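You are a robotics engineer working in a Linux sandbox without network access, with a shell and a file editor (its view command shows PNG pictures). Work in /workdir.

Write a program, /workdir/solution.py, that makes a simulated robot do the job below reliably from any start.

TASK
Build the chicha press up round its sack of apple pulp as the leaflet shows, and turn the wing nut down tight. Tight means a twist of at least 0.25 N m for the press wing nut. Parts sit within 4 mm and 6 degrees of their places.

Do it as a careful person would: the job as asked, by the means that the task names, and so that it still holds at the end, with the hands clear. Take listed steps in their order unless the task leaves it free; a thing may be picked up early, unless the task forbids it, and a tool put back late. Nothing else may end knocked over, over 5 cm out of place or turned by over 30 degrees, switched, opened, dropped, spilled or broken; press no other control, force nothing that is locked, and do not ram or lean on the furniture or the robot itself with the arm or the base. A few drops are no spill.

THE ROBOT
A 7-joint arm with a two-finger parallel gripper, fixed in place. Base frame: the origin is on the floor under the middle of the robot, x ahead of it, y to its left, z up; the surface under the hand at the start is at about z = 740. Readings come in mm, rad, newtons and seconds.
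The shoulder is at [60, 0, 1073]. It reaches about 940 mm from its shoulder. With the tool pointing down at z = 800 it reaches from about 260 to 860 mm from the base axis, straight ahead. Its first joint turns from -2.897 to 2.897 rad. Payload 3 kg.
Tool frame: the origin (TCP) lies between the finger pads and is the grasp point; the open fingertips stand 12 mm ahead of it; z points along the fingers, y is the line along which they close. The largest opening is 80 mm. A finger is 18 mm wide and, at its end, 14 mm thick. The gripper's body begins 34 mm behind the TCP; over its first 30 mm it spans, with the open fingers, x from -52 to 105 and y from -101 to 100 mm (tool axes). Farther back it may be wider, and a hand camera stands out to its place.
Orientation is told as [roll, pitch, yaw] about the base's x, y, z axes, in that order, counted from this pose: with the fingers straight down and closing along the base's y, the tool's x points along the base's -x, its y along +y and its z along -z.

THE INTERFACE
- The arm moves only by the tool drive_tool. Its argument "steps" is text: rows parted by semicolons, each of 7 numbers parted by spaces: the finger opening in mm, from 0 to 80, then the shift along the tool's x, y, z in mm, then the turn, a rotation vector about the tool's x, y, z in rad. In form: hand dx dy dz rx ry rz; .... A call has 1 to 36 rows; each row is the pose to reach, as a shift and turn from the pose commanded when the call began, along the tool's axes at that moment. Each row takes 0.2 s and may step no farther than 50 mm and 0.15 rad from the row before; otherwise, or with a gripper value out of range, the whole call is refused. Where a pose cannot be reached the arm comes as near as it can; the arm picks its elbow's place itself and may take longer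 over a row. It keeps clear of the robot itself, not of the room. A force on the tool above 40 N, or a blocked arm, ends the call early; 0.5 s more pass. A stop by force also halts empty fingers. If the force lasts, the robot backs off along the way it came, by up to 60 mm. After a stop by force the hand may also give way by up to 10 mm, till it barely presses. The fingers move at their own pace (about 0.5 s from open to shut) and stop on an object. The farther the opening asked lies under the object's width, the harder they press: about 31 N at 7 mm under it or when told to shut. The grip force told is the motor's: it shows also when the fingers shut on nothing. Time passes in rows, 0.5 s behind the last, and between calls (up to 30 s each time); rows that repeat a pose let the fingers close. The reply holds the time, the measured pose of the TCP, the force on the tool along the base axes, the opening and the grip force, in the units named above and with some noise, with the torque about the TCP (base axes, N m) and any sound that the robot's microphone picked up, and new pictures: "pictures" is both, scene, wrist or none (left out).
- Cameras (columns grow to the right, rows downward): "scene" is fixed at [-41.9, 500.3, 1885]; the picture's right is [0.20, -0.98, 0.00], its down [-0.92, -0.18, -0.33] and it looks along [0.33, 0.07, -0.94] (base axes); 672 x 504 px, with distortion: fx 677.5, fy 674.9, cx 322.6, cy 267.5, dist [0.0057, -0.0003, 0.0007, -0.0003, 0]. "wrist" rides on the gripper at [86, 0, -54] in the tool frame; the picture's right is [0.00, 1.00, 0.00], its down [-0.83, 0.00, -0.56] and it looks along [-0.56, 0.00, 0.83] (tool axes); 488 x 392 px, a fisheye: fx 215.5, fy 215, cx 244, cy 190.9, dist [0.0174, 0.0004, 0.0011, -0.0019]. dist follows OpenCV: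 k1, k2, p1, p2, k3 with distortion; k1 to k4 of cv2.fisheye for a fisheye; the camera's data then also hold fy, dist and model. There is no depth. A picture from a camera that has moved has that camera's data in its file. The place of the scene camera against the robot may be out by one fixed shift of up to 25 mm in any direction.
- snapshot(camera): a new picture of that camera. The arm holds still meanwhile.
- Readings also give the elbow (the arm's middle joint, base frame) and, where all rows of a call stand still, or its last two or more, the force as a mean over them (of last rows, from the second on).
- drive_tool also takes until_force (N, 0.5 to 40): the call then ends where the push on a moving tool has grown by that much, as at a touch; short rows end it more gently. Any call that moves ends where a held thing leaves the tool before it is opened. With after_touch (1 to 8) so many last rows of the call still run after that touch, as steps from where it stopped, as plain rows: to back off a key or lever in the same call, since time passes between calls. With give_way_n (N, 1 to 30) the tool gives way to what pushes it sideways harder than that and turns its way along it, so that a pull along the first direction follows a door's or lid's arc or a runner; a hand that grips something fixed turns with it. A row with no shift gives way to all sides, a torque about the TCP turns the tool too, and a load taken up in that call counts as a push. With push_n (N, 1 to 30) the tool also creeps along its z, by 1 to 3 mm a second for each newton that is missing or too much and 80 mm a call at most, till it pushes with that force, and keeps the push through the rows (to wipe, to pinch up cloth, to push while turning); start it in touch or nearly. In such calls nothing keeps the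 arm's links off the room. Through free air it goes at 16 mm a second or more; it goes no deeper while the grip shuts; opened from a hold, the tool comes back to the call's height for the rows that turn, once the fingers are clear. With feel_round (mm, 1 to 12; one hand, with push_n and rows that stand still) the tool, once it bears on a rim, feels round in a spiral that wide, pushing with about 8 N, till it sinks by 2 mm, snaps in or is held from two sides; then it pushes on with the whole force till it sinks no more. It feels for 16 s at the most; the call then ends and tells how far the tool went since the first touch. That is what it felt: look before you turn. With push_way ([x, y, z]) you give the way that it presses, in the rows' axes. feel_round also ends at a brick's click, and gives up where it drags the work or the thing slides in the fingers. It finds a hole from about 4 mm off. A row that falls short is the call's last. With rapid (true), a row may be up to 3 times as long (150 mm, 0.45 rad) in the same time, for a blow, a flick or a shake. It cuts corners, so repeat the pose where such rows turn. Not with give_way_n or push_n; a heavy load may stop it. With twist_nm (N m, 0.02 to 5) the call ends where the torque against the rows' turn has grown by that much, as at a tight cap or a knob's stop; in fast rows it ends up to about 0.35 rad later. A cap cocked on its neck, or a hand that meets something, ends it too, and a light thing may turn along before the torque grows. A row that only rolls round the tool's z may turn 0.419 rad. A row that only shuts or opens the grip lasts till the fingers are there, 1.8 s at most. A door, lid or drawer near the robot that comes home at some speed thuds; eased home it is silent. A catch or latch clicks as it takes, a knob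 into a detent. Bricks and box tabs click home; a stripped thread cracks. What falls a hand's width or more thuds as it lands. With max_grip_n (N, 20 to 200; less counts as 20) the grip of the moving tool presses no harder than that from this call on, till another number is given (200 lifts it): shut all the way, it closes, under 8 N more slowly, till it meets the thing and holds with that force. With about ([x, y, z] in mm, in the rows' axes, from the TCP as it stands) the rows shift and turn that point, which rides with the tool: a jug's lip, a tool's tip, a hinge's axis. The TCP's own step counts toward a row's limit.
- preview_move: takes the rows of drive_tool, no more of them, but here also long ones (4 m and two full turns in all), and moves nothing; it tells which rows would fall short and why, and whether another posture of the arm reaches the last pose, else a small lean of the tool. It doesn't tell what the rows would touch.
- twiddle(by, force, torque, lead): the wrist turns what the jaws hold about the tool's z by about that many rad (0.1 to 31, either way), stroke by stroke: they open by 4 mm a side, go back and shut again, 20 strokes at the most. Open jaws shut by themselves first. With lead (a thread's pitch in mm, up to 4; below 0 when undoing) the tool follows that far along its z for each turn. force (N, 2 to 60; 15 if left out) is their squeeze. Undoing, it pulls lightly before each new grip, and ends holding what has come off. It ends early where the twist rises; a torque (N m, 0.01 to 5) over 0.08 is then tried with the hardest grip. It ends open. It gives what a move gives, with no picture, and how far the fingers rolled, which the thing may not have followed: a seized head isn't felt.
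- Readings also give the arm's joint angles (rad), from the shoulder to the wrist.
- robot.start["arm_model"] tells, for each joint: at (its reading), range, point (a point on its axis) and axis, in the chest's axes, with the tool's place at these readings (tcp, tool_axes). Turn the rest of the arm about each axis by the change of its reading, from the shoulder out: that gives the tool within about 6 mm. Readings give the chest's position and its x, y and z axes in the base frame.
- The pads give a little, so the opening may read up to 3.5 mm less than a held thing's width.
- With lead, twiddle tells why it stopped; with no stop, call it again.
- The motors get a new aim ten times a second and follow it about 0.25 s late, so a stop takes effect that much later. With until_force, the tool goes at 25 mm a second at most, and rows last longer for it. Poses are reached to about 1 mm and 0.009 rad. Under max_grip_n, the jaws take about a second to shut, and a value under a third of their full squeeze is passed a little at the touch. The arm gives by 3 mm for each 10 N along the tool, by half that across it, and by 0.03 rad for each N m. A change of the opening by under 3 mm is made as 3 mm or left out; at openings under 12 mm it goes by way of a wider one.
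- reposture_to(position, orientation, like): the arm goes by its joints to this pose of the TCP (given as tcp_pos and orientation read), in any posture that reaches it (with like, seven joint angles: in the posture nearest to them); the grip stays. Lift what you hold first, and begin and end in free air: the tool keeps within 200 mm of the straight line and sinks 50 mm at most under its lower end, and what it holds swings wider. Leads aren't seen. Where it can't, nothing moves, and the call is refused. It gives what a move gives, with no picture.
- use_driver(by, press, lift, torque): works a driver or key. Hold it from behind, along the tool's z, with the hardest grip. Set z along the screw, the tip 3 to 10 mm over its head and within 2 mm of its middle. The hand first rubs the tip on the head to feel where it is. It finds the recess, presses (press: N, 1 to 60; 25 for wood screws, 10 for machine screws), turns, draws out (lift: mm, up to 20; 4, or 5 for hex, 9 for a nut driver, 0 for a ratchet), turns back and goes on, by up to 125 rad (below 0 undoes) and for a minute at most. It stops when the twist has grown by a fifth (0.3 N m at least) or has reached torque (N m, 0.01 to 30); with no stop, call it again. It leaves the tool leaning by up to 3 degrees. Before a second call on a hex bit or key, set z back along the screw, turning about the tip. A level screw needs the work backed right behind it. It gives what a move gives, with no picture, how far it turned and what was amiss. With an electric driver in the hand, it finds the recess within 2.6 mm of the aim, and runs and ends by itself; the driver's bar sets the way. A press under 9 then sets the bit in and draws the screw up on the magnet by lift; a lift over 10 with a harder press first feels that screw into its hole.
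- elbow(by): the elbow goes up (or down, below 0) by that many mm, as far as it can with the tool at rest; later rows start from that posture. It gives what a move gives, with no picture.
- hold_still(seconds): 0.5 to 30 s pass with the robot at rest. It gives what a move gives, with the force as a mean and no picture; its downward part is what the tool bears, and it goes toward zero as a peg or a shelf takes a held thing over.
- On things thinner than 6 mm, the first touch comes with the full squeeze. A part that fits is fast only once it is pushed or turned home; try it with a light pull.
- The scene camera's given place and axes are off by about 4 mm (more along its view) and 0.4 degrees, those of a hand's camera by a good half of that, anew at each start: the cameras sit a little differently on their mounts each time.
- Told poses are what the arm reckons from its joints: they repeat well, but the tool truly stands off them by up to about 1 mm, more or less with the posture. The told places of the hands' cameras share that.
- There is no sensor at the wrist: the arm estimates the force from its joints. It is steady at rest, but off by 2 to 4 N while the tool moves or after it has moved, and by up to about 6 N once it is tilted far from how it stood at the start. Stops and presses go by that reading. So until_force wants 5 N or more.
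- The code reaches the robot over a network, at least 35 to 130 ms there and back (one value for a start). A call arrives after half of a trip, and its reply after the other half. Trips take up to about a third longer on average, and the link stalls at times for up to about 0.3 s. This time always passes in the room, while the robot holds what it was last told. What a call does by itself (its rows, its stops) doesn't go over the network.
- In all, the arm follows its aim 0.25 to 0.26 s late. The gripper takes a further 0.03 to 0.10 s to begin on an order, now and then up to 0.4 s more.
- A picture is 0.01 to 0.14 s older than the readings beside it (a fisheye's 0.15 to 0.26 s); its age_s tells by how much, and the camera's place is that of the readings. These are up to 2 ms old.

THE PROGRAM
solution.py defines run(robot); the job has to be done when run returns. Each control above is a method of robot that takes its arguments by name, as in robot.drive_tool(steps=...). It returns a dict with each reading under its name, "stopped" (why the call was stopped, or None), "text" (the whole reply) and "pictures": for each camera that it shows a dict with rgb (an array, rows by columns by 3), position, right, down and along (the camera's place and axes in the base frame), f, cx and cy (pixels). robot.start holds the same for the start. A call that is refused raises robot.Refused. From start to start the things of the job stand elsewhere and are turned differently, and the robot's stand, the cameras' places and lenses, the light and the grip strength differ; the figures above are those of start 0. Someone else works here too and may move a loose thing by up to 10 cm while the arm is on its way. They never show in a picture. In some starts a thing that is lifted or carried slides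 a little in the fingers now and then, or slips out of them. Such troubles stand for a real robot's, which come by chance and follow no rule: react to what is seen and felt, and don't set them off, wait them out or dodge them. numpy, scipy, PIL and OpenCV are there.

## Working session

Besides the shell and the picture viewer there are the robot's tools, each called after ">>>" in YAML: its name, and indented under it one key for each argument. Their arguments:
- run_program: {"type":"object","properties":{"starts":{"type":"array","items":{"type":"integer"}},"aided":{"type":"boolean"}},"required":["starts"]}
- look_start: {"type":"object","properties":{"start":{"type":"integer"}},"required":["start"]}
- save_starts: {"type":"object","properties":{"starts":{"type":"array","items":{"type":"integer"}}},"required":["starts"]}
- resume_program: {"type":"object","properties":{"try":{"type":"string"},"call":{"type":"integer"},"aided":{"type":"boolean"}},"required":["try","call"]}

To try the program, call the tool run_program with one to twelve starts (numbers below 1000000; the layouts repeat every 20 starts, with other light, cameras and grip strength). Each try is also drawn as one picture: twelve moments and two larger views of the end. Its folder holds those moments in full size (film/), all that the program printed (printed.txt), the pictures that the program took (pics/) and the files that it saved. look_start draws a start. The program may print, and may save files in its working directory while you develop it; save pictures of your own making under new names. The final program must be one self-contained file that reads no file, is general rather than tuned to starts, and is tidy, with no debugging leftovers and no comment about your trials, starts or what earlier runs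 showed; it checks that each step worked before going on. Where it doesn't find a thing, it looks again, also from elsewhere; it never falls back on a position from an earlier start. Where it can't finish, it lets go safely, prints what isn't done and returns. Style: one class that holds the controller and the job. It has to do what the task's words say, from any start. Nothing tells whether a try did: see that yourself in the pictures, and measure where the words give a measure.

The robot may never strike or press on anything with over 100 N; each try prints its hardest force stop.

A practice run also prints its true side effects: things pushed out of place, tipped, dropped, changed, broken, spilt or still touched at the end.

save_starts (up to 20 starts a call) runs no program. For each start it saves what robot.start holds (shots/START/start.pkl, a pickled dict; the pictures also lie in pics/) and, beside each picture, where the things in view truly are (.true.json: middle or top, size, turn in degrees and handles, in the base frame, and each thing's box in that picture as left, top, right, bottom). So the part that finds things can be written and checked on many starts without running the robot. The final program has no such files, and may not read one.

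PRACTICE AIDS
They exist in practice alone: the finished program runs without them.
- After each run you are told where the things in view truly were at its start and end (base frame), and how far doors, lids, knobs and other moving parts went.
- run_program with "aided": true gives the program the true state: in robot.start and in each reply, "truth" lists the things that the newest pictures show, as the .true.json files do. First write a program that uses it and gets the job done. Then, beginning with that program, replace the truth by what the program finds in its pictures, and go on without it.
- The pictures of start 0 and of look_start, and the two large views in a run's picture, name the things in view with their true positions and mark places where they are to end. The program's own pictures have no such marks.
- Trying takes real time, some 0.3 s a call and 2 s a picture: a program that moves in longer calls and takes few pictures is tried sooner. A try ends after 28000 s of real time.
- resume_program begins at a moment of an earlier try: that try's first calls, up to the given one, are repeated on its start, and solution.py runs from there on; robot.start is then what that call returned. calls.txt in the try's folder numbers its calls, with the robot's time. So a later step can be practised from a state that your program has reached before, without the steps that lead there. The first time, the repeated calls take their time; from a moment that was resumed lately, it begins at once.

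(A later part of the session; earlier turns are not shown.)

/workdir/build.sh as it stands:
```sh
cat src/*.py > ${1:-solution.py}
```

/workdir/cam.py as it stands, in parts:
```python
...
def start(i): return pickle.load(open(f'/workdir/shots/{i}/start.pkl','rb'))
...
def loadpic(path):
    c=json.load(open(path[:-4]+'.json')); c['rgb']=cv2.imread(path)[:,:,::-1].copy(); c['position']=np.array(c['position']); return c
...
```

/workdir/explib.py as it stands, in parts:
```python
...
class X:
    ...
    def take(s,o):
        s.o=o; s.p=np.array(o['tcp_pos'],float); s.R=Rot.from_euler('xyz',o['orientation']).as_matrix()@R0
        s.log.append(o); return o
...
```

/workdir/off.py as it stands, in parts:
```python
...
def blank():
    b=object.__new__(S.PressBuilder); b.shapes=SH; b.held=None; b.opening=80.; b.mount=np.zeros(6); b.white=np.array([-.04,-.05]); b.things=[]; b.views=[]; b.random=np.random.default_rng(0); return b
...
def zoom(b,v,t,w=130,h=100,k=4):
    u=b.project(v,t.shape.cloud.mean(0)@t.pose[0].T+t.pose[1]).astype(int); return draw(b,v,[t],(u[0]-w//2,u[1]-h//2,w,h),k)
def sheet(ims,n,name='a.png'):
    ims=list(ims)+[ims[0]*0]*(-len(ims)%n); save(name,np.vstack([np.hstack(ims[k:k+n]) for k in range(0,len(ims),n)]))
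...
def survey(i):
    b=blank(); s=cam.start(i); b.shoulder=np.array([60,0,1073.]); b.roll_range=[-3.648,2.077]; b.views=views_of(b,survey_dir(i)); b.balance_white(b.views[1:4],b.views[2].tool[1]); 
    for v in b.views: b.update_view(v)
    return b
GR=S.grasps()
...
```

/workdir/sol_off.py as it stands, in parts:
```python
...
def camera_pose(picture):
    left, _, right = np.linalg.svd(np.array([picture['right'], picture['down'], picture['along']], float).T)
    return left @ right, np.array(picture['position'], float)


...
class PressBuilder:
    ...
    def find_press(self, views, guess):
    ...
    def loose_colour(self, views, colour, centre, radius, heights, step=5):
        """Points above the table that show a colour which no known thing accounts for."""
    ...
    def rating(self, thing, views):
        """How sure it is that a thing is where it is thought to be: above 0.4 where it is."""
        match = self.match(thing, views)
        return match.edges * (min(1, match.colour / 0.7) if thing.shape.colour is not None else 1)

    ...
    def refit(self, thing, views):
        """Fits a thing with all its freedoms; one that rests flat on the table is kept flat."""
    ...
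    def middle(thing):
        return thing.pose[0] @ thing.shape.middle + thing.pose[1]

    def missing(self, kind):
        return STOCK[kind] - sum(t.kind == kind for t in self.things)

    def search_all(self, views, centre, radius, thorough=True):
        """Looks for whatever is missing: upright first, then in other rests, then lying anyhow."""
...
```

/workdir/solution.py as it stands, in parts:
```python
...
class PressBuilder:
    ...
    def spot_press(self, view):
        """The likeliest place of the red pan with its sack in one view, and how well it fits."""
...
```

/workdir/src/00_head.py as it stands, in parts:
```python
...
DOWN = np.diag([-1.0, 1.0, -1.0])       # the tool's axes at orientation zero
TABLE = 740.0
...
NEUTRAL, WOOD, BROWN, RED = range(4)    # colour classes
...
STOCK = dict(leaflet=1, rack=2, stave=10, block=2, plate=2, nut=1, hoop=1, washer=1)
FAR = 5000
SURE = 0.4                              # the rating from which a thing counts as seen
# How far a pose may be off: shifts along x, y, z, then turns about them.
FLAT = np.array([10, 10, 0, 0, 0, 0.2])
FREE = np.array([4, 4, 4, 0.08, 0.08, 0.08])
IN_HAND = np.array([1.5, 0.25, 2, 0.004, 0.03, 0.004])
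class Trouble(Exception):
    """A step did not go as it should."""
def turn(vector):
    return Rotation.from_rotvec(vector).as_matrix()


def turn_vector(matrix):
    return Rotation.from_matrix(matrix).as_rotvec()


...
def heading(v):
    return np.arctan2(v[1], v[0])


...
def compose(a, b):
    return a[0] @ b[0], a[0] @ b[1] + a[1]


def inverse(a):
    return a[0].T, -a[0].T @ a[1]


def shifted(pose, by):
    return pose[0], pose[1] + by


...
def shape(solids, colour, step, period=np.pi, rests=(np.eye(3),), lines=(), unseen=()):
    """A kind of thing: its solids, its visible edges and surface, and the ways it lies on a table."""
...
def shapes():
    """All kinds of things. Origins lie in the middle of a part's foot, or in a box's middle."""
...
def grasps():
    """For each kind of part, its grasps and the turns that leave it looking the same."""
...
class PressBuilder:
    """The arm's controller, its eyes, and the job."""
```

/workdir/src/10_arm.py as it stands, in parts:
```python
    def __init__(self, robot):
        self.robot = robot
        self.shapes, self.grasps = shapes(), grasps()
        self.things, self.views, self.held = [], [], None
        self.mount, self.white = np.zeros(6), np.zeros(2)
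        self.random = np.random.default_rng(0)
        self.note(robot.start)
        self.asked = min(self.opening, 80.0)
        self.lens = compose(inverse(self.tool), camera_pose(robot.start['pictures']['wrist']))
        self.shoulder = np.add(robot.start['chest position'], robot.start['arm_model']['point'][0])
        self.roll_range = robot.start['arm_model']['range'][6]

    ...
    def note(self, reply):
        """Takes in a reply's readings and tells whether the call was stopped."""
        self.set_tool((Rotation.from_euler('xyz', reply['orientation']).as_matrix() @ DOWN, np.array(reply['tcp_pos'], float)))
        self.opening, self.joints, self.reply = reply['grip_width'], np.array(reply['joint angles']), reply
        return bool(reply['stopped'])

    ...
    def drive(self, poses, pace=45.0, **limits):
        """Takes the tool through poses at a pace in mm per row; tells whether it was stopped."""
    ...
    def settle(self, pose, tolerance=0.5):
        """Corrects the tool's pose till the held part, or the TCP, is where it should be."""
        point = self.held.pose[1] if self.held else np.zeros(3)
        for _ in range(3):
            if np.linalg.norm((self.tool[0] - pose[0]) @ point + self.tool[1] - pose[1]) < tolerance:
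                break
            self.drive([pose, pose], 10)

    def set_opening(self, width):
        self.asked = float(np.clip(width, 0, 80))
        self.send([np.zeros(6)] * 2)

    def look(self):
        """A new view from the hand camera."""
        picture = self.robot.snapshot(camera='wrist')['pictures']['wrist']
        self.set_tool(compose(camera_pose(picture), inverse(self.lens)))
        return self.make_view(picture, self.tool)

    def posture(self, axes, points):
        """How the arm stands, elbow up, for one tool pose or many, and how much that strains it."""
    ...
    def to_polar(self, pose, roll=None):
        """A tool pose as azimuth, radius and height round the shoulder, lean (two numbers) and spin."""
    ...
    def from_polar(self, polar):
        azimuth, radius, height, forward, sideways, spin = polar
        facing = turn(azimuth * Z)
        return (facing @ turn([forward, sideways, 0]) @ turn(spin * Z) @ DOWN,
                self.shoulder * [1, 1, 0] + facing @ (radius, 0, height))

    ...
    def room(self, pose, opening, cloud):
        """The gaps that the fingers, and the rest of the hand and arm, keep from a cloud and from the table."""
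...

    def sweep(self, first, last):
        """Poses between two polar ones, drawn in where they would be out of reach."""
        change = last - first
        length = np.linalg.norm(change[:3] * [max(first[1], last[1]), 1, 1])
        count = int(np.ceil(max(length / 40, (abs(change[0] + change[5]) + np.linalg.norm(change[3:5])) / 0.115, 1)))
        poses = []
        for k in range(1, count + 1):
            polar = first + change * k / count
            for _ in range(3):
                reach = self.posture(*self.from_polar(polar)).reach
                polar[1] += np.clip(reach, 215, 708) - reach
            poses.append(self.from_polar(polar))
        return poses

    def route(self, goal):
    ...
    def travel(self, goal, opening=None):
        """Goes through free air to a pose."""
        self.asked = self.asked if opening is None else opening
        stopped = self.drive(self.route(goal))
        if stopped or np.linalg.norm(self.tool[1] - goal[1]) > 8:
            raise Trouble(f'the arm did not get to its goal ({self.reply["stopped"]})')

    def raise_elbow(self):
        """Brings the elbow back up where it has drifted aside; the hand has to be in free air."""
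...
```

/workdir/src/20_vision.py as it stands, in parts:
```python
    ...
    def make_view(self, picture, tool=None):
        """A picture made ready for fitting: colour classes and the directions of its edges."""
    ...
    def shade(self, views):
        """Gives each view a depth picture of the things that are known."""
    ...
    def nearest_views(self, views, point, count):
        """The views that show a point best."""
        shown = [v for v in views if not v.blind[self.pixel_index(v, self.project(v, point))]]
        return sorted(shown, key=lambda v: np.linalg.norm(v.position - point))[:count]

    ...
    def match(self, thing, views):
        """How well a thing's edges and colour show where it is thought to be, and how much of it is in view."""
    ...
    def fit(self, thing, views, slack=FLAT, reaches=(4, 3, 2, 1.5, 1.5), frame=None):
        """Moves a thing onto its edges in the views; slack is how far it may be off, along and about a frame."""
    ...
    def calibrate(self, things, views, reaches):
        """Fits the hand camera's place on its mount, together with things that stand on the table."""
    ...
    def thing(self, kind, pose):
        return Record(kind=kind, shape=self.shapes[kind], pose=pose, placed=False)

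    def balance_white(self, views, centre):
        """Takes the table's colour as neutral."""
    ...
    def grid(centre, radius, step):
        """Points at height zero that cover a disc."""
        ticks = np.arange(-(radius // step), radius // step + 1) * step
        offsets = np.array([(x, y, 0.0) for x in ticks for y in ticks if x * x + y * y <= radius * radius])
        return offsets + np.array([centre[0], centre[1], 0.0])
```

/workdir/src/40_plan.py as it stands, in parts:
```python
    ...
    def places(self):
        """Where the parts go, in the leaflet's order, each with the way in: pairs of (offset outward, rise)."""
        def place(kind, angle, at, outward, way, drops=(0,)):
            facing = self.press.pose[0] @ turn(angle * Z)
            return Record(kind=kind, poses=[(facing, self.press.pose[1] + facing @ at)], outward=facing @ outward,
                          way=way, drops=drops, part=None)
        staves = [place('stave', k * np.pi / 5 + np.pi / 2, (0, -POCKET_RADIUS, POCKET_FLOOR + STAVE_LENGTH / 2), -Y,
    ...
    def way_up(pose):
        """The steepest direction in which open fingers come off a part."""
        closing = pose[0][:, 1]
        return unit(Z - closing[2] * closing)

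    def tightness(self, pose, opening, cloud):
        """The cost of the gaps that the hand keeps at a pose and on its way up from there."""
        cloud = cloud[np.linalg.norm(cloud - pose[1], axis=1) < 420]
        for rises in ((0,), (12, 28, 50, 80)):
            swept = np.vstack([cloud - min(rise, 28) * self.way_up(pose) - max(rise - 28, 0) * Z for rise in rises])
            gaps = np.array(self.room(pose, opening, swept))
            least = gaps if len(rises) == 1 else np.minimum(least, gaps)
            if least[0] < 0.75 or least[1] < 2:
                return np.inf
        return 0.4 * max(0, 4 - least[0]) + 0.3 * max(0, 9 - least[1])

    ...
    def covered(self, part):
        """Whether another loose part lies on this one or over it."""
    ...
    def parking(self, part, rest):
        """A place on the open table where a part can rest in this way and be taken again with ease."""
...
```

View /workdir/v/a.png

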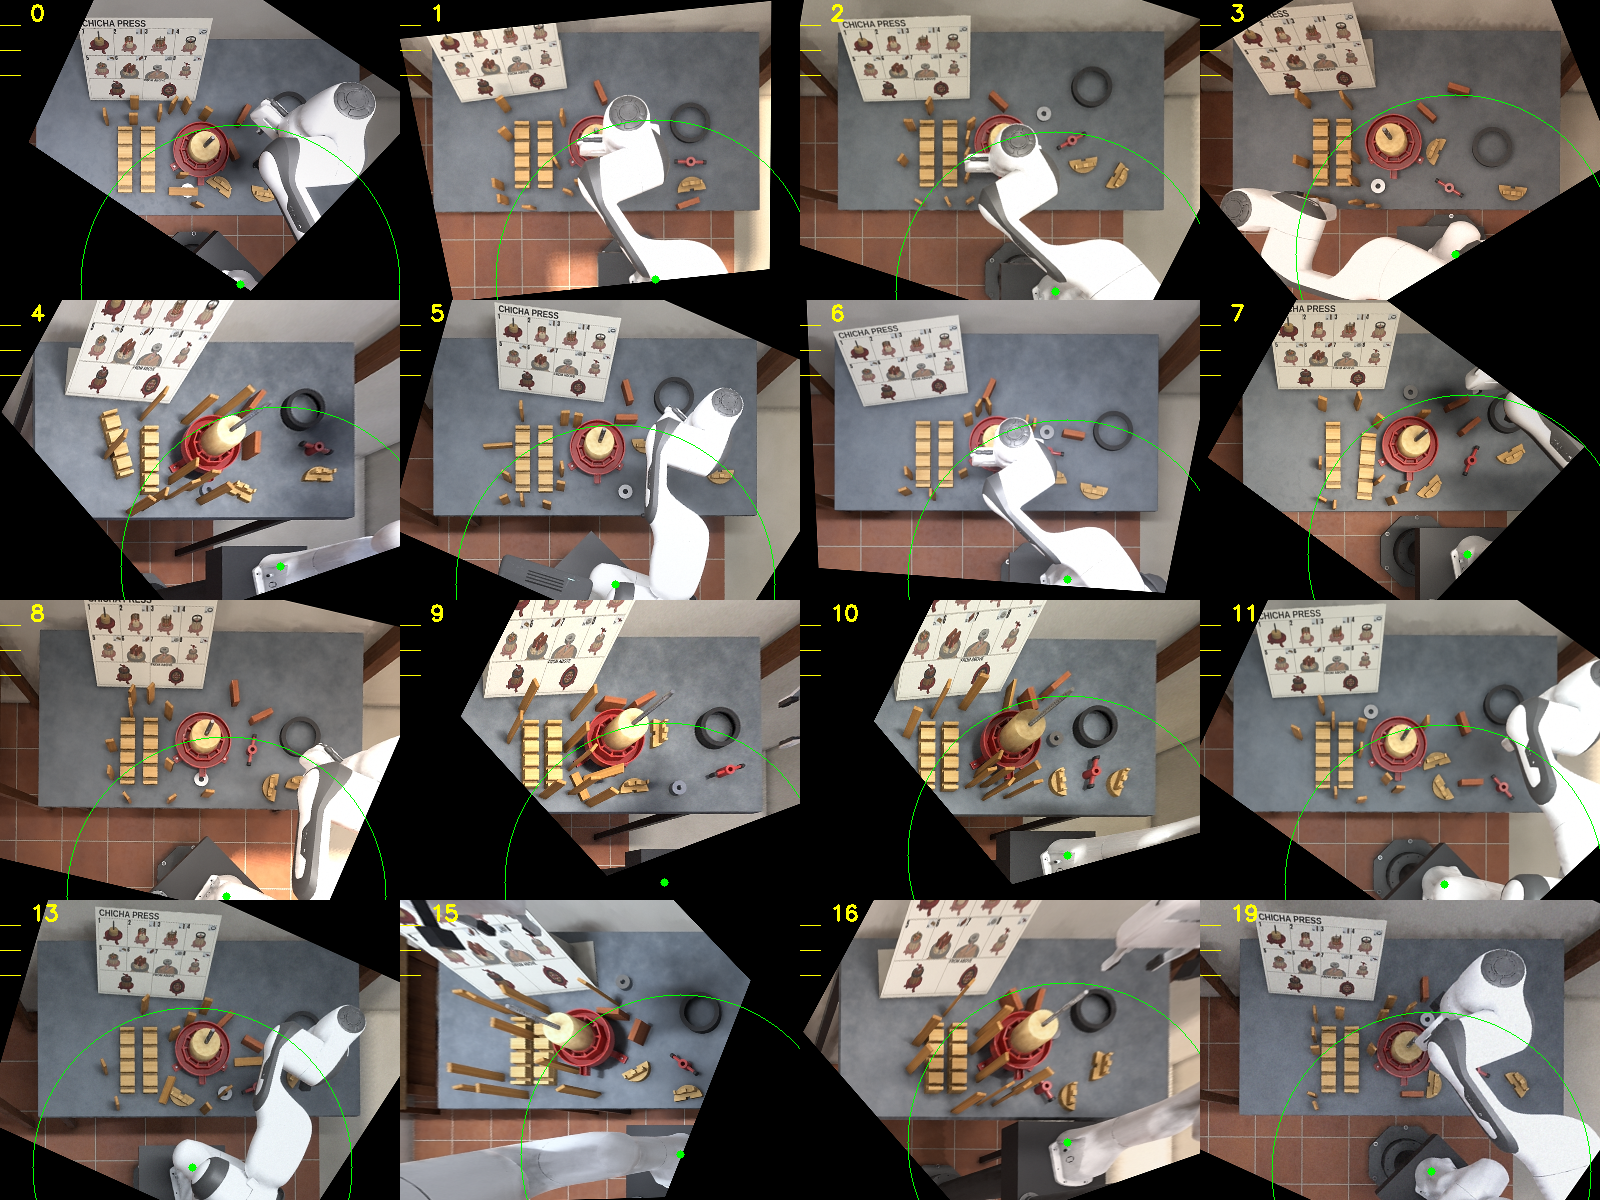

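```bash
cd /workdir && cp solution.py old_survey_solution.py && python - <<'E'
import re
p='src/10_arm.py'; s=open(p).read()
s=s.replace('''        poses = []
        for k in range(1, count + 1):
            polar = first + change * k / count
            for _ in range(3):
                reach = self.posture(*self.from_polar(polar)).reach
                polar[1] += np.clip(reach, 215, 708) - reach
            poses.append(self.from_polar(polar))
        return poses
''','''        return [self.within_reach(first + change * k / count, 215, 708) for k in range(1, count + 1)]
''')
s=s.replace('''    def sweep(self, first, last):''','''    def within_reach(self, polar, least, most):
        """A polar pose as a plain one, moved in or out till the wrist is so far from the shoulder."""
        for _ in range(3):
            reach = self.posture(*self.from_polar(polar)).reach
            polar = polar + np.eye(6)[1] * (np.clip(reach, least, most) - reach)
        return self.from_polar(polar)

    def sweep(self, first, last):''')
s=s.replace('''        self.things, self.views, self.held = [], [], None
''','''        self.things, self.seen_on_table, self.held, self.press = [], [], None, None
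''')
open(p,'w').write(s)
p='src/00_head.py'; s=open(p).read()
s=s.replace('''FAR = 5000
''','''FAR = 5000
LOOKOUT = 310.0                         # a height above the table that clears all things
''')
open(p,'w').write(s)
p='src/40_plan.py'; s=open(p).read()
s=s.replace('''way=way, drops=drops, part=None)''','''way=way, drops=drops, parking=False)''')
s=s.replace('''    def tightness(self''','''    def above(self, pose, rise):
        return shifted(pose, min(rise, 28) * self.way_up(pose) + max(rise - 28, 0) * Z)

    def tightness(self''')
s=s.replace('''np.vstack([cloud - min(rise, 28) * self.way_up(pose) - max(rise - 28, 0) * Z for rise in rises])''','''np.vstack([cloud + pose[1] - self.above(pose, rise)[1] for rise in rises])''')
open(p,'w').write(s)
E
cat > src/45_survey.py <<'E'

    # ------------------------------------------------------------------ looking round

    def vantage(self, point, spin, height=LOOKOUT):
        """A tool pose with a point in the camera's view, at this height above the table or as near it as there is room."""
        facing, cloud = turn((heading(point - self.shoulder) + spin) * Z), self.cloud()
        for level in TABLE + np.r_[np.arange(height, LOOKOUT, 25), LOOKOUT]:
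            ahead = self.lens[1][0] - 0.45 * (level - self.lens[1][2] - point[2])
            pose = facing @ DOWN, np.r_[point[:2], level] + ahead * facing[:, 0]
            pose = self.within_reach(self.to_polar(pose, -spin), 300, 670)
            if min(self.room(pose, 80, cloud)) > 20:
                break
        return pose

    def visit(self, poses):
        views = []
        for pose in poses:
            self.travel(pose, 80)
            views.append(self.look())
        return views

    def circle(self, point, count, height=LOOKOUT):
        """Views of a point from all sides."""
        spins = np.linspace(-1.7, 3.2, count)
        return self.visit([self.vantage(point, spin, height) for spin in (spins if self.joints[6] > -0.8 else spins[::-1])])

    def locate_press(self):
        """Finds the press, calibrates the hand camera on it, and gives the views that this took."""
        pictures = self.robot.start['pictures']
        views = [self.make_view(pictures['wrist'], self.tool), self.make_view(pictures['scene'])]
        self.balance_white(views[:1], self.tool[1])
        cells = self.grid(self.shoulder, 900, 10) + TABLE * Z
        hints = sorted((self.spot_press([view], cells) for view in views), key=lambda hint: -hint[0])
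        ring = [np.r_[self.shoulder[:2], TABLE] + turn(azimuth * Z) @ X * 500 for azimuth in (0, 0.7, 1.4, -0.7, -1.4)]
        for point in [point for score, point in hints if score > 0] + ring:
            views = self.visit([self.vantage(point, 0)])
            self.balance_white(views, point)
            score, point = self.spot_press(views, self.grid(point, 400, 8) + TABLE * Z)
            if score > 0.25:
                views += self.circle(point + 80 * Z, 6)
                self.balance_white(views, point)
                self.press = self.find_press(views, point)
                if self.press:
                    self.things.append(self.press)
                    self.calibrate([self.press], views, (6, 5, 4, 3, 3, 2, 2, 1.5))
                    return views
        raise Trouble('the press was not found')

    def scan_table(self, views=(), twist=0.5):
        """Goes over the table on both sides of the press and takes stock of what lies there."""
        axes, centre = self.press.pose
        spots = [(-120, 230), (-120, 430), (130, 430), (150, 230), (190, 0), (150, -230), (130, -430), (-120, -430), (-120, -230)]
        views = [*views, *self.visit([self.vantage(centre + axes @ (x, y, 30), twist * (-1) ** k)
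                                      for k, (x, y) in enumerate(spots)])]
        self.review(views)
        self.search_all(views, centre, 600)
        for thing in [t for t in self.loose_parts() if t.score < 0.6 or not self.lies_flat(t)]:
            if thing.doubtful and self.knows(thing):
                self.inspect(self.middle(thing))
        for point in self.unexplained(views):
            if any(self.missing(kind) for kind in self.grasps):
                self.inspect(point)
        self.seen_on_table += [self.middle(t)[:2] for t in self.things if t.kind != 'leaflet']

    def inspect(self, point, radius=130):
        """Takes a close look at a place, and settles what lies there."""
        views = self.circle(point, 4, 150)
        for thing in self.loose_parts():
            if np.linalg.norm((self.middle(thing) - point)[:2]) < radius / 2:
                self.refit(thing, views)
                thing.score, thing.doubtful = self.rating(thing, views), False
                if thing.score < 0.5:
                    self.forget(thing)
        self.review(views)
        known = len(self.things)
        self.search_all(views, point, radius)
        for thing in self.things[known:]:
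            thing.doubtful = False

    def unexplained(self, views):
        """The middles of the largest patches that have the colour of a missing part."""
        self.shade(views)
        colours = {self.shapes[kind].colour for kind in self.grasps if self.missing(kind)} - {NEUTRAL}
        points = np.vstack([np.zeros((0, 3))] + [self.loose_colour(views, colour, self.press.pose[1], 600, (8, 20, 40), 8)
                                                 for colour in colours])
        patches = []
        while len(points) and len(patches) < 4:
            members = max(cKDTree(points).query_ball_point(points, 45), key=len)
            if len(members) < 8:
                break
            patches.append(points[members].mean(0))
            points = points[np.linalg.norm(points - patches[-1], axis=1) > 90]
        return patches

    def review(self, views):
        """Forgets the loose parts that these views show to be gone; gives where they were."""
        gone = []
        for thing in self.loose_parts():
            near = [v for v in self.nearest_views(views, self.middle(thing), 4)
                    if np.linalg.norm(v.position - self.middle(thing)) < 450]
            if near and self.is_gone(thing, near):
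                gone.append(self.middle(thing))
                self.forget(thing)
        return gone

    def is_gone(self, thing, views):
        if self.match(thing, views).amount < 0.15 * len(thing.shape.edges) or self.rating(thing, views) > 0.25:
            return False
        trial = self.thing(thing.kind, thing.pose)
        self.things, things = [t for t in self.things if t is not thing], self.things
        self.fit(trial, views, FLAT / 4, (3, 2))
        gone, self.things = self.rating(trial, views) < 0.25, things
        return gone

    def knows(self, thing):
        return any(t is thing for t in self.things)

    def forget(self, thing):
        self.things = [t for t in self.things if t is not thing]

    def loose_parts(self, kind=None):
        return [t for t in self.things if t.kind in ([kind] if kind else self.grasps)
                and not t.placed and not (self.held and t is self.held.part)]

    def lies_flat(self, thing):
        heights = thing.shape.cloud @ thing.pose[0][2] + thing.pose[1][2]
        return abs(thing.pose[0][2]).max() > 0.9999 and abs(heights.min() - TABLE) < 0.5
E
cat > src/50_job.py <<'E'

    # ------------------------------------------------------------------ handling parts

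    def track(self, part, views):
        """Refits a part that is about to be taken."""
        before = part.pose
        self.fit(part, views, FLAT if self.lies_flat(part) else FREE / 2, (5, 3, 2, 1.5))
        if self.rating(part, views[-1:]) < 0.3 or np.linalg.norm(part.pose[1] - before[1]) > 6:
            part.pose = before
            raise Trouble(f'the {part.kind} is not where it was')

    def pick(self, plan):
        part, views = plan.part, []
        grip = compose(inverse(part.pose), plan.start.tool)
        self.travel(self.above(plan.start.tool, 80), plan.start.opening)
        for rise in (28, 0):
            views.append(self.look())
            self.track(part, views)
            goal = self.above(compose(part.pose, grip), rise)
            if self.drive([goal, goal], 5, until_force=7):
                raise Trouble(f'the fingers met something on their way to the {part.kind}')
        self.settle(goal)
        self.set_opening(0)
        if not -5 < self.opening - plan.grasp.width < 2:
            raise Trouble(f'the fingers did not close on the {part.kind}')
        self.held = Record(part=part, pose=inverse(grip))
        self.carry([self.above(goal, 28)], 8)
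        self.carry([self.above(goal, 80)], 20)
        self.check_hold()

    def carry(self, poses, pace, **limits):
        if self.drive(poses, pace, **limits):
            raise Trouble(f'the {self.held.part.kind} was stopped on its way ({self.reply["stopped"]})')

    def check_hold(self):
        """Finds how the held part sits in the fingers."""
        part, view = self.held.part, self.look()
        self.fit(part, [view], IN_HAND, (6, 4, 3, 2, 1.5), self.tool)
        self.held.pose = compose(inverse(self.tool), part.pose)
        return view

    def put(self, plan):
        part, place = plan.part, plan.place
        local = compose(inverse(self.press.pose), plan.end.part)

        def tool_at(offset, rise):
            target = shifted(compose(self.press.pose, local), offset * place.outward + rise * Z)
            return compose(target, inverse(self.held.pose))

        self.travel(tool_at(*place.way[0]))
        self.check_hold()
        self.settle(tool_at(*place.way[0]))
        self.carry([tool_at(*step) for step in place.way[1:]] or [tool_at(*place.way[0])], 5, until_force=8)
        self.check_hold()
        self.settle(tool_at(*place.way[-1]))
        floor = plan.end.drop or -4
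        self.drive([tool_at(0, floor)] * 2, 2.5, until_force=7)
        rise = part.pose[1][2] - plan.end.part[1][2]
        if rise > max(floor, 0) + 3:
            raise Trouble(f'the {part.kind} stuck {rise:.0f} mm above its place')
        self.held = None
        self.set_opening(plan.end.opening)
        part.pose, part.placed = compose(self.press.pose, local), not place.parking
        self.drive([self.above(self.tool, 28), self.above(self.tool, 50)], 10)
        view = self.look()

    def choose(self, place):
        """A plan that brings a part to a place, or at least to where it is easier to take."""
        parts = sorted((part for part in self.loose_parts(place.kind) if not self.covered(part)),
                       key=lambda part: np.linalg.norm((self.middle(part) - self.press.pose[1])[:2]))
        for part in parts:
            plan = self.plan(part, place, 14) or self.plan(part, self.parking(part, np.eye(3)), 30)
            if plan:
                return plan
        raise Trouble(f'no {place.kind} can be taken')

    def fill(self, place):
        while True:
            plan = self.choose(place)
            self.pick(plan)
            self.put(plan)
            if plan.place is place:
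                return
E
sed -i 's/pose=pose, placed=False)/pose=pose, placed=False, doubtful=True, score=1.0)/' src/20_vision.py
cat > dev_log.py <<'E'


import pickle as _pk, time as _time, traceback as _tb, os as _os
np.set_printoptions(precision=1, suppress=True, linewidth=200)
_LOG = open('log.txt', 'w')
_N = [0]
def L(*a): print(*a, file=_LOG, flush=True)
def _deg(R): return np.degrees(turn_vector(R))
def _wrap(name, before=None, after=None):
    f = getattr(PressBuilder, name)
    def g(self, *a, **k):
        st = before(self, *a, **k) if before else None
        try: r = f(self, *a, **k)
        except Trouble as e:
            L('  !!', name, e, '| call', _N[0]); raise
        if after: after(self, st, r, *a, **k)
        return r
    setattr(PressBuilder, name, g)
class _Count:
    def __init__(s, r): s.r = r; s.start = r.start; s.Refused = r.Refused; s.truth = {}
    def __getattr__(s, n):
        def f(**k):
            _N[0] += 1
            x = getattr(s.r, n)(**k)
            if x.get('truth') is not None: s.truth = x['truth']
            t = x.get('text', '')
            snd = [l for l in t.split('\n') if 'sound' in l.lower() or 'heard' in l.lower()]
            if x.get('stopped') or snd: L('     call', _N[0], n, 'stopped:', x.get('stopped'), snd, 'F', x.get('contact_force'))
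            return x
        return f
def _true(self, part):
    T = getattr(self.robot, 'truth', None)
    if not T: return ''
    T = T.get('things', []) if isinstance(T, dict) else T
    m = self.middle(part); c = [t for t in T if np.linalg.norm(np.array(t['centre']) - m) < 25]
    return ' true ' + str([(t['name'][-5:], np.array(t['centre']) - m, t['yaw'], t['tilt']) for t in c])
def _dump(self, name):
    _pk.dump(dict(things=[(t.kind, t.pose, t.placed, t.score) for t in self.things], mount=self.mount, white=self.white, lens=self.lens,
                  shoulder=self.shoulder, roll_range=self.roll_range, seen=self.seen_on_table, call=_N[0]), open(name, 'wb'))
def _stock(self): return ' '.join('%s:%d' % (k, self.missing(k)) for k in STOCK if self.missing(k)) + ' | low ' + str([(t.kind, round(float(t.score), 2), self.middle(t).round()) for t in self.loose_parts() if t.score < .6 or not self.lies_flat(t)])
_wrap('locate_press', None, lambda s, st, r: L('press', s.press.pose[1], round(np.degrees(heading(s.press.pose[0][:, 0])), 1), 'mount', s.mount[:3], 'call', _N[0]))
_wrap('scan_table', None, lambda s, st, r, *a, **k: L('scanned, missing', _stock(s), 'call', _N[0], 'cpu %.0f' % _time.process_time()))
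_wrap('inspect', lambda s, p, *a, **k: L(' inspect', p, 'before: missing', _stock(s)), lambda s, st, r, *a, **k: L('   -> missing', _stock(s), 'call', _N[0]))
def _tilt(p): return round(np.degrees(np.arccos(min(1, -p[0][2, 2]))))
_wrap('pick', lambda s, p: (_dump(s, 'state_%04d.pkl' % _N[0]), L('PICK', p.part.kind, s.middle(p.part), 'park' if p.place.parking else '', 'cost %.1f w%d open %d tilt %d/%d drop %.0f' % (p.cost, p.grasp.width, p.start.opening, _tilt(p.start.tool), _tilt(p.end.tool), p.end.drop), 'call', _N[0], 't', s.reply['time'], 'cpu %.0f' % _time.process_time())),
      lambda s, st, r, p: L('   held at', s.opening, 'joints', s.joints))
_wrap('track', lambda s, p, v: p.pose, lambda s, st, r, p, v: L('   track', p.pose[1] - st[1], _deg(p.pose[0] @ st[0].T), 'rate %.2f' % s.rating(p, v[-1:]), _true(s, p)))
_wrap('check_hold', lambda s: s.held.pose, lambda s, st, r: L('   hold', compose(s.held.pose, inverse(st))[1], _deg(s.held.pose[0] @ st[0].T), 'rate %.2f' % s.rating(s.held.part, [r]), 'call', _N[0], _true(s, s.held.part)))
_wrap('set_opening', lambda s, w: L('   open', w, 'at', s.tool[1], 'F', s.reply['contact_force'], 'call', _N[0]) if w else None)
_wrap('put', None, lambda s, st, r, p: L('   put done', 'call', _N[0], _true(s, p.part)))

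def _resume(robot, path):
    d = _pk.load(open(path, 'rb'))
    b = object.__new__(PressBuilder); b.robot = robot; b.shapes, b.grasps = shapes(), grasps(); b.held = None; b.random = np.random.default_rng(0)
    b.mount, b.white, b.lens, b.shoulder, b.roll_range, b.seen_on_table = d['mount'], d['white'], d['lens'], d['shoulder'], d['roll_range'], d['seen']
    b.things = []
    for k, p, pl, sc in d['things']:
        t = b.thing(k, p); t.placed, t.score, t.doubtful = pl, sc, False; b.things.append(t)
        if k == 'press': b.press = t
    _N[0] = d['call']
    b.asked = 80.0; b.note(robot.hold_still(seconds=0.5)); b.asked = min(b.opening, 80.0)
    return b
E
cat > dev_a.py <<'E'

def run(robot):
    b=PressBuilder(_Count(robot))
    try:
        b.scan_table(b.locate_press())
        for place in b.places()[:10]:
            b.fill(place)
            b.travel(shifted(b.tool,(TABLE+LOOKOUT-b.tool[1][2])*Z)); b.raise_elbow()
        _dump(b,'state_%04d.pkl'%_N[0])
    except Exception:
        L(_tb.format_exc())
E
bash build.sh && cat dev_log.py dev_a.py >> solution.py && python -c "import solution" && rm -f log.txt
```

```text
(no output)
```

>>> run_program:
  starts: [17,1]
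  aided: true

```text
start 17: the program ran to its end; ended at 24 s after 14 calls; force stops 0; side effects: none; picture: runs/012_start17/film.png
truly, at the start (base frame, mm): oak stave middle [614.0, 589.0, 797.0], turned 133.0 degrees; oak stave middle [713.0, 433.0, 797.0], turned -136.0 degrees; oak stave middle [453.0, 132.0, 797.0], turned -133.0 degrees; oak stave middle [422.0, 244.0, 797.0], turned -12.0 degrees; oak stave middle [670.0, 595.0, 797.0], turned 113.0 degrees; oak stave middle [719.0, 323.0, 797.0], turned 76.0 degrees; oak stave middle [475.0, 328.0, 797.0], turned -74.0 degrees; oak stave middle [708.0, 532.0, 797.0], turned -31.0 degrees; oak stave middle [371.0, 480.0, 797.0], turned 67.0 degrees; oak stave middle [733.0, 256.0, 797.0], turned -11.0 degrees; iron hoop middle [682.0, -218.0, 749.0], turned 20.0 degrees; half plate middle [432.0, 16.0, 755.0], turned 21.0 degrees; press block middle [704.0, 134.0, 762.0], turned 127.0 degrees; half plate middle [381.0, -256.0, 755.0], turned 118.0 degrees; press block middle [740.0, -40.0, 762.0], turned -40.0 degrees; thrust washer middle [377.0, 177.0, 746.0], turned -37.0 degrees
truly, at the end (base frame, mm): oak stave middle [614.0, 589.0, 797.0], turned 133.0 degrees; oak stave middle [713.0, 433.0, 797.0], turned -136.0 degrees; oak stave middle [453.0, 132.0, 797.0], turned -133.0 degrees; oak stave middle [422.0, 244.0, 797.0], turned -12.0 degrees; oak stave middle [670.0, 595.0, 797.0], turned 113.0 degrees; oak stave middle [719.0, 323.0, 797.0], turned 76.0 degrees; oak stave middle [475.0, 328.0, 797.0], turned -74.0 degrees; oak stave middle [708.0, 532.0, 797.0], turned -31.0 degrees; oak stave middle [371.0, 480.0, 797.0], turned 67.0 degrees; oak stave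 middle [733.0, 256.0, 797.0], turned -11.0 degrees; iron hoop middle [682.0, -218.0, 749.0], turned 20.0 degrees; half plate middle [432.0, 16.0, 755.0], turned 21.0 degrees; press block middle [704.0, 134.0, 762.0], turned 127.0 degrees; half plate middle [381.0, -256.0, 755.0], turned 118.0 degrees; press block middle [740.0, -40.0, 762.0], turned -40.0 degrees; thrust washer middle [377.0, 177.0, 746.0], turned -37.0 degrees

start 1: the program ran to its end; ended at 24 s after 14 calls; force stops 0; side effects: none; picture: runs/012_start1/film.png
truly, at the start (base frame, mm): oak stave middle [371.0, 574.0, 797.0], turned 6.0 degrees; oak stave middle [395.0, 154.0, 797.0], turned 130.0 degrees; oak stave middle [428.0, 592.0, 797.0], turned 7.0 degrees; oak stave middle [509.0, 371.0, 797.0], turned 28.0 degrees; oak stave middle [434.0, 285.0, 797.0], turned 88.0 degrees; oak stave middle [619.0, 561.0, 797.0], turned -51.0 degrees; oak stave middle [398.0, 328.0, 797.0], turned 69.0 degrees; oak stave middle [341.0, 475.0, 797.0], turned -91.0 degrees; oak stave middle [678.0, 346.0, 797.0], turned 172.0 degrees; oak stave middle [731.0, 570.0, 797.0], turned -57.0 degrees; iron hoop middle [674.0, -149.0, 749.0], turned 128.0 degrees; half plate middle [471.0, 44.0, 755.0], turned 43.0 degrees; press block middle [788.0, 203.0, 762.0], turned 113.0 degrees; half plate middle [435.0, -152.0, 755.0], turned -82.0 degrees; press block middle [356.0, -135.0, 762.0], turned -161.0 degrees; thrust washer middle [622.0, 30.0, 746.0], turned 13.0 degrees
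truly, at the end (base frame, mm): oak stave middle [371.0, 574.0, 797.0], turned 6.0 degrees; oak stave middle [395.0, 154.0, 797.0], turned 130.0 degrees; oak stave middle [428.0, 592.0, 797.0], turned 7.0 degrees; oak stave middle [509.0, 371.0, 797.0], turned 28.0 degrees; oak stave middle [434.0, 285.0, 797.0], turned 88.0 degrees; oak stave middle [619.0, 561.0, 797.0], turned -51.0 degrees; oak stave middle [398.0, 328.0, 797.0], turned 69.0 degrees; oak stave middle [341.0, 475.0, 797.0], turned -91.0 degrees; oak stave middle [678.0, 346.0, 797.0], turned 172.0 degrees; oak stave middle [731.0, 570.0, 797.0], turned -57.0 degrees; iron hoop middle [674.0, -149.0, 749.0], turned 128.0 degrees; half plate middle [471.0, 44.0, 755.0], turned 43.0 degrees; press block middle [788.0, 203.0, 762.0], turned 113.0 degrees; half plate middle [435.0, -152.0, 755.0], turned -82.0 degrees; press block middle [356.0, -135.0, 762.0], turned -161.0 degrees; thrust washer middle [622.0, 30.0, 746.0], turned 13.0 degrees
```

```bash
cd /workdir && cat runs/012_start17/log.txt; cat runs/012_start1/log.txt | tail -5; cat runs/012_start17/calls.txt | tail -5 | cut -c1-200
```

```text
Traceback (most recent call last):
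  File "solution.py", line 1286, in run
    b.scan_table(b.locate_press())
                 ~~~~~~~~~~~~~~^^
  File "solution.py", line 1232, in g
    try: r = f(self, *a, **k)
             ~^^^^^^^^^^^^^^^
  File "solution.py", line 1054, in locate_press
    self.calibrate([self.press], views, (6, 5, 4, 3, 3, 2, 2, 1.5))
    ~~~~~~~~~~~~~~^^^^^^^^^^^^^^^^^^^^^^^^^^^^^^^^^^^^^^^^^^^^^^^^^
  File "solution.py", line 683, in calibrate
    wide[:, :6], wide[:, 6 + 3 * k:9 + 3 * k] = rows[:, 6:], rows[:, FLAT > 0]
                                                             ~~~~^^^^^^^^^^^^^
IndexError: boolean index did not match indexed array along axis 1; size of axis is 12 but size of corresponding boolean axis is 6

  File "solution.py", line 683, in calibrate
    wide[:, :6], wide[:, 6 + 3 * k:9 + 3 * k] = rows[:, 6:], rows[:, FLAT > 0]
                                                             ~~~~^^^^^^^^^^^^^
IndexError: boolean index did not match indexed array along axis 1; size of axis is 12 but size of corresponding boolean axis is 6

10 17.7 s snapshot
11 20.9 s drive_tool
12 21.0 s snapshot
13 24.2 s drive_tool
14 24.3 s snapshot
```

```bash
cd /workdir && sed -i 's/rows\[:, FLAT > 0\]/rows[:, [0, 1, 5]]/' src/20_vision.py && export OMP_NUM_THREADS=1 OPENBLAS_NUM_THREADS=1 && cat > t12.py <<'E'
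from off import *
b=survey(1); b.grasps=GR; b.seen_on_table=[]; V=b.views
P=b.press=b.find_press(V,V[2].tool[1]); b.things.append(P); b.calibrate([P],V,(6,5,4,3,3,2,2,1.5))
b.review(V); b.search_all(V,P.pose[1],600); print([(t.kind,round(t.score,2),b.lies_flat(t)) for t in b.things]); print(b.review(V)); b.forget(b.things[5]); print(b.unexplained(V))
E
time python t12.py; bash build.sh && cat dev_log.py dev_a.py >> solution.py
```

```text
[('press', 1.0, np.True_), ('leaflet', np.float64(0.82), np.True_), ('rack', np.float64(0.74), np.True_), ('rack', np.float64(0.73), np.True_), ('stave', np.float64(0.79), np.True_), ('stave', np.float64(0.76), np.True_), ('stave', np.float64(0.75), np.True_), ('stave', np.float64(0.75), np.True_), ('stave', np.float64(0.71), np.True_), ('stave', np.float64(0.71), np.True_), ('stave', np.float64(0.7), np.True_), ('stave', np.float64(0.68), np.True_), ('stave', np.float64(0.67), np.True_), ('stave', np.float64(0.65), np.True_), ('block', np.float64(0.79), np.True_), ('block', np.float64(0.78), np.True_), ('plate', np.float64(0.63), np.True_), ('plate', np.float64(0.6), np.True_), ('nut', np.float64(0.68), np.True_), ('hoop', np.float64(0.85), np.True_), ('washer', np.float64(0.84), np.True_)]
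[]
[array([  1.12, 261.02, 765.1 ]), array([ 139.58, -141.03,  762.42]), array([473.58, 416.66, 777.27]), array([603.14, 417.1 , 778.77])]
real	0m27.511s
user	0m26.907s
sys	0m0.626s
```

```bash
cd /workdir && python - <<'E'
p='src/45_survey.py'; s=open(p).read()
s=s.replace('''        patches = []
''','''        points = points[(abs((points - self.press.pose[1]) @ self.press.pose[0])[:, :2] < WORK_AREA).all(1)]
        patches = []
''')
open(p,'w').write(s)
p='src/00_head.py'; s=open(p).read()
s=s.replace('''SURE = 0.4 ''','''WORK_AREA = (250, 600)                  # how far the table reaches in front of the press, and beside it
SURE = 0.4 ''')
open(p,'w').write(s)
E
bash build.sh && cat dev_log.py dev_a.py >> solution.py
```

```text
(no output)
```

>>> run_program:
  starts: [17]
  aided: true

```text
start 17: the program ran to its end; ended at 142 s after 62 calls; force stops 0; side effects: press stave6 is still touched; picture: runs/013_start17/film.png
truly, at the start (base frame, mm): oak stave middle [614.0, 589.0, 797.0], turned 133.0 degrees; oak stave middle [713.0, 433.0, 797.0], turned -136.0 degrees; oak stave middle [453.0, 132.0, 797.0], turned -133.0 degrees; oak stave middle [422.0, 244.0, 797.0], turned -12.0 degrees; oak stave middle [670.0, 595.0, 797.0], turned 113.0 degrees; oak stave middle [719.0, 323.0, 797.0], turned 76.0 degrees; oak stave middle [475.0, 328.0, 797.0], turned -74.0 degrees; oak stave middle [708.0, 532.0, 797.0], turned -31.0 degrees; oak stave middle [371.0, 480.0, 797.0], turned 67.0 degrees; oak stave middle [733.0, 256.0, 797.0], turned -11.0 degrees; iron hoop middle [682.0, -218.0, 749.0], turned 20.0 degrees; half plate middle [432.0, 16.0, 755.0], turned 21.0 degrees; press block middle [704.0, 134.0, 762.0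], turned 127.0 degrees; half plate middle [381.0, -256.0, 755.0], turned 118.0 degrees; press block middle [740.0, -40.0, 762.0], turned -40.0 degrees; thrust washer middle [377.0, 177.0, 746.0], turned -37.0 degrees
truly, at the end (base frame, mm): oak stave middle [614.0, 589.0, 797.0], turned 133.0 degrees; oak stave middle [713.0, 433.0, 797.0], turned -136.0 degrees; oak stave middle [453.0, 132.0, 797.0], turned -133.0 degrees; oak stave middle [422.0, 244.0, 797.0], turned -12.0 degrees; oak stave middle [670.0, 595.0, 797.0], turned 113.0 degrees; oak stave middle [719.0, 323.0, 797.0], turned 76.0 degrees; oak stave middle [561.0, 280.0, 850.0], turned -163.0 degrees; oak stave middle [708.0, 532.0, 797.0], turned -31.0 degrees; oak stave middle [371.0, 480.0, 797.0], turned 67.0 degrees; oak stave middle [733.0, 256.0, 797.0], turned -11.0 degrees; iron hoop middle [682.0, -218.0, 749.0], turned 20.0 degrees; half plate middle [432.0, 16.0, 755.0], turned 21.0 degrees; press block middle [704.0, 134.0, 762.0], turned 127.0 degrees; half plate middle [381.0, -256.0, 755.0], turned 118.0 degrees; thrust washer middle [377.0, 177.0, 746.0], turned -37.0 degrees; press wing nut middle [515.0, -210.0, 754.0], turned -86.0 degrees
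```

```bash
cd /workdir; cat runs/013_start17/log.txt | cut -c1-190
```

```text
press [580.1 220.3 740. ] -179.7 mount [-1.7  2.7 -6.8] call 14
 inspect [ 381.4 -257.5  755.5] before: missing  | low [('plate', 0.54, array([ 381., -258.,  755.]))]
   -> missing  | low [('plate', 0.68, array([ 381., -256.,  758.]))] call 42
scanned, missing  | low [('plate', 0.68, array([ 381., -256.,  758.]))] call 42 cpu 27
PICK stave [474.9 327.9 797.5]  cost 0.6 w32 open 45 tilt 8/8 drop 0 call 42 t 106.4 cpu 29
   track [-0.5  0.1  0. ] [-0.   0.   1.5] rate 0.80  true [('stave', array([ 0.7, -0. , -0.5]), -74.0, 0)]
   track [-0.3  0.1  0. ] [ 0.  -0.  -0.3] rate 0.76  true [('stave', array([ 1. , -0.1, -0.5]), -74.0, 0)]
   hold [ 0.5 -0.  -1.3] [ 0.1 -0.7 -0. ] rate 0.83 call 52  true [('stave', array([ 0.4,  0.2, -1.6]), -74.0, 0)]
   held at 31.3 joints [ 0.8  0.2 -0.2  2.2  0.1  0.9 -2.8]
   hold [-0.5  0.  -0.1] [ 0.1  0.3 -0. ] rate 0.70 call 54  true [('stave', array([ 0.5, -1.9, -1.1]), -163.0, 1)]
   hold [-0.  0. -0.] [ 0. -0.  0.] rate 0.00 call 58  true [('stave', array([ 0.3, -1.1, -1. ]), -163.0, 1)]
     call 62 drive_tool stopped: stopped in row 12: the force on the tool changed by as much as was asked; the commanded pose now lies on the row's line, as far along as the tool got [] F [0
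  !! put the stave stuck 4 mm above its place | call 62
Traceback (most recent call last):
  File "solution.py", line 1290, in run
    b.fill(place)
    ~~~~~~^^^^^^^
  File "solution.py", line 1219, in fill
    self.put(plan)
    ~~~~~~~~^^^^^^
  File "solution.py", line 1234, in g
    try: r = f(self, *a, **k)
             ~^^^^^^^^^^^^^^^
  File "solution.py", line 1198, in put
    raise Trouble(f'the {part.kind} stuck {rise:.0f} mm above its place')
<run_path>.Trouble: the stave stuck 4 mm above its place
```

```bash
cd /workdir && grep "call 62" runs/013_start17/log.txt | cut -c150-400; ls runs/013_start17/pics | tail -12; tail -12 runs/013_start17/calls.txt; python - <<'E'
from off import *
ims=[cv2.imread(f)[:,:,::-1] for f in sorted(glob.glob('runs/013_start17/pics/*wrist.png'))[-6:]]
sheet(ims,3)
E
```

```text
ine, as far along as the tool got [] F [0.8, 0.5, 0.5]

053_wrist.json
053_wrist.png
056_wrist.json
056_wrist.png
058_wrist.json
058_wrist.png
065_wrist.json
065_wrist.png
068_wrist.json
068_wrist.png
072_wrist.json
072_wrist.png
51 124.6 s drive_tool
52 124.7 s snapshot
53 129.6 s drive_tool
54 129.7 s snapshot
55 130.7 s drive_tool
56 131.7 s drive_tool
57 136.2 s drive_tool
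58 136.3 s snapshot
59 137.3 s drive_tool
60 138.3 s drive_tool
61 139.3 s drive_tool
62 142.3 s drive_tool
```

View /workdir/v/a.png

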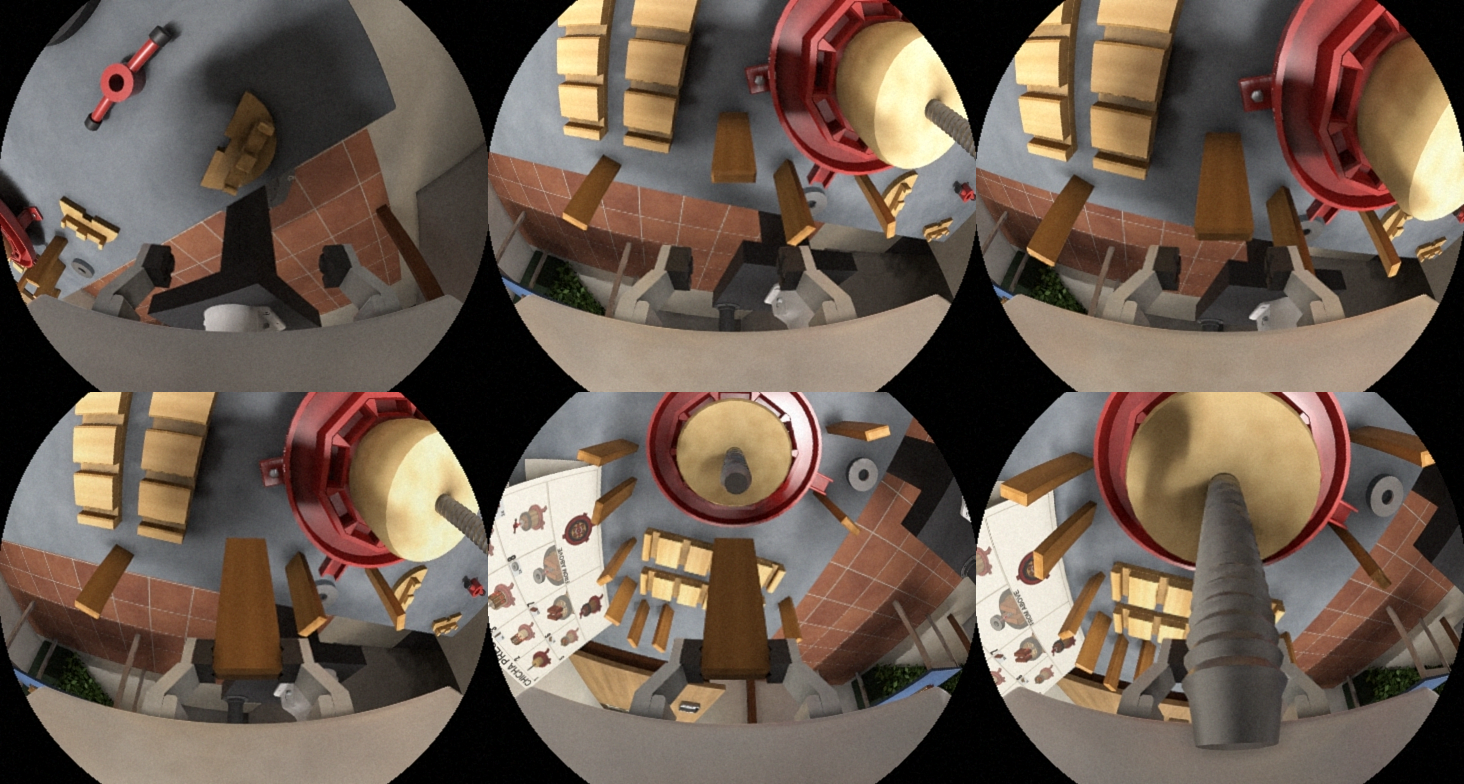

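```bash
cd /workdir && export OMP_NUM_THREADS=1 OPENBLAS_NUM_THREADS=1 && cat >> off.py <<'E'
def load(d,state=None):
    f=sorted(glob.glob(f'/workdir/runs/{d}/state_*.pkl')); f=f[0] if state is None else (f[state] if isinstance(state,int) else f'/workdir/runs/{d}/state_{state}.pkl')
    st=pickle.load(open(f,'rb')); b=blank(); b.grasps=GR
    b.mount,b.white,b.lens,b.shoulder,b.roll_range,b.seen_on_table=st['mount'],st['white'],st['lens'],st['shoulder'],st['roll_range'],st['seen']
    for k,p,pl,sc in st['things']:
        t=b.thing(k,p); t.placed,t.score,t.doubtful=pl,sc,False; b.things.append(t)
        if k=='press': b.press=t
    return b
def pics(d): return sorted(glob.glob(f'/workdir/runs/{d}/pics/*wrist.png'))
def view(b,f,opening=80.):
    c=cam.loadpic(f); b.opening=opening; return b.make_view(c,compose(camera_pose(c),inverse(b.lens)))
E
python - <<'E'
from off import *
b=load('013_start17'); V=[view(b,f) for f in pics('013_start17')[-9:-5]]
t=[t for t in b.things if t.kind=='plate' and t.pose[1][1]<-200][0]
print(t.pose[1],np.degrees(turn_vector(t.pose[0])),t.pose[0][2])
ims=[zoom(b,v,t,120,120,3) for v in V]
R=turn(heading(t.pose[0][:,0])*Z); t.pose=R,np.r_[t.pose[1][:2],740]; b.fit(t,V); print(t.pose[1],b.rating(t,V))
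ims+=[zoom(b,v,t,120,120,3) for v in V]
sheet(ims,4)
E
```

```text
[ 405.93 -242.85  743.54] [ -1.51  -2.14 117.96] [-0.   -0.04  1.  ]
[ 405.5  -243.22  740.  ] 0.6255135130087666
```

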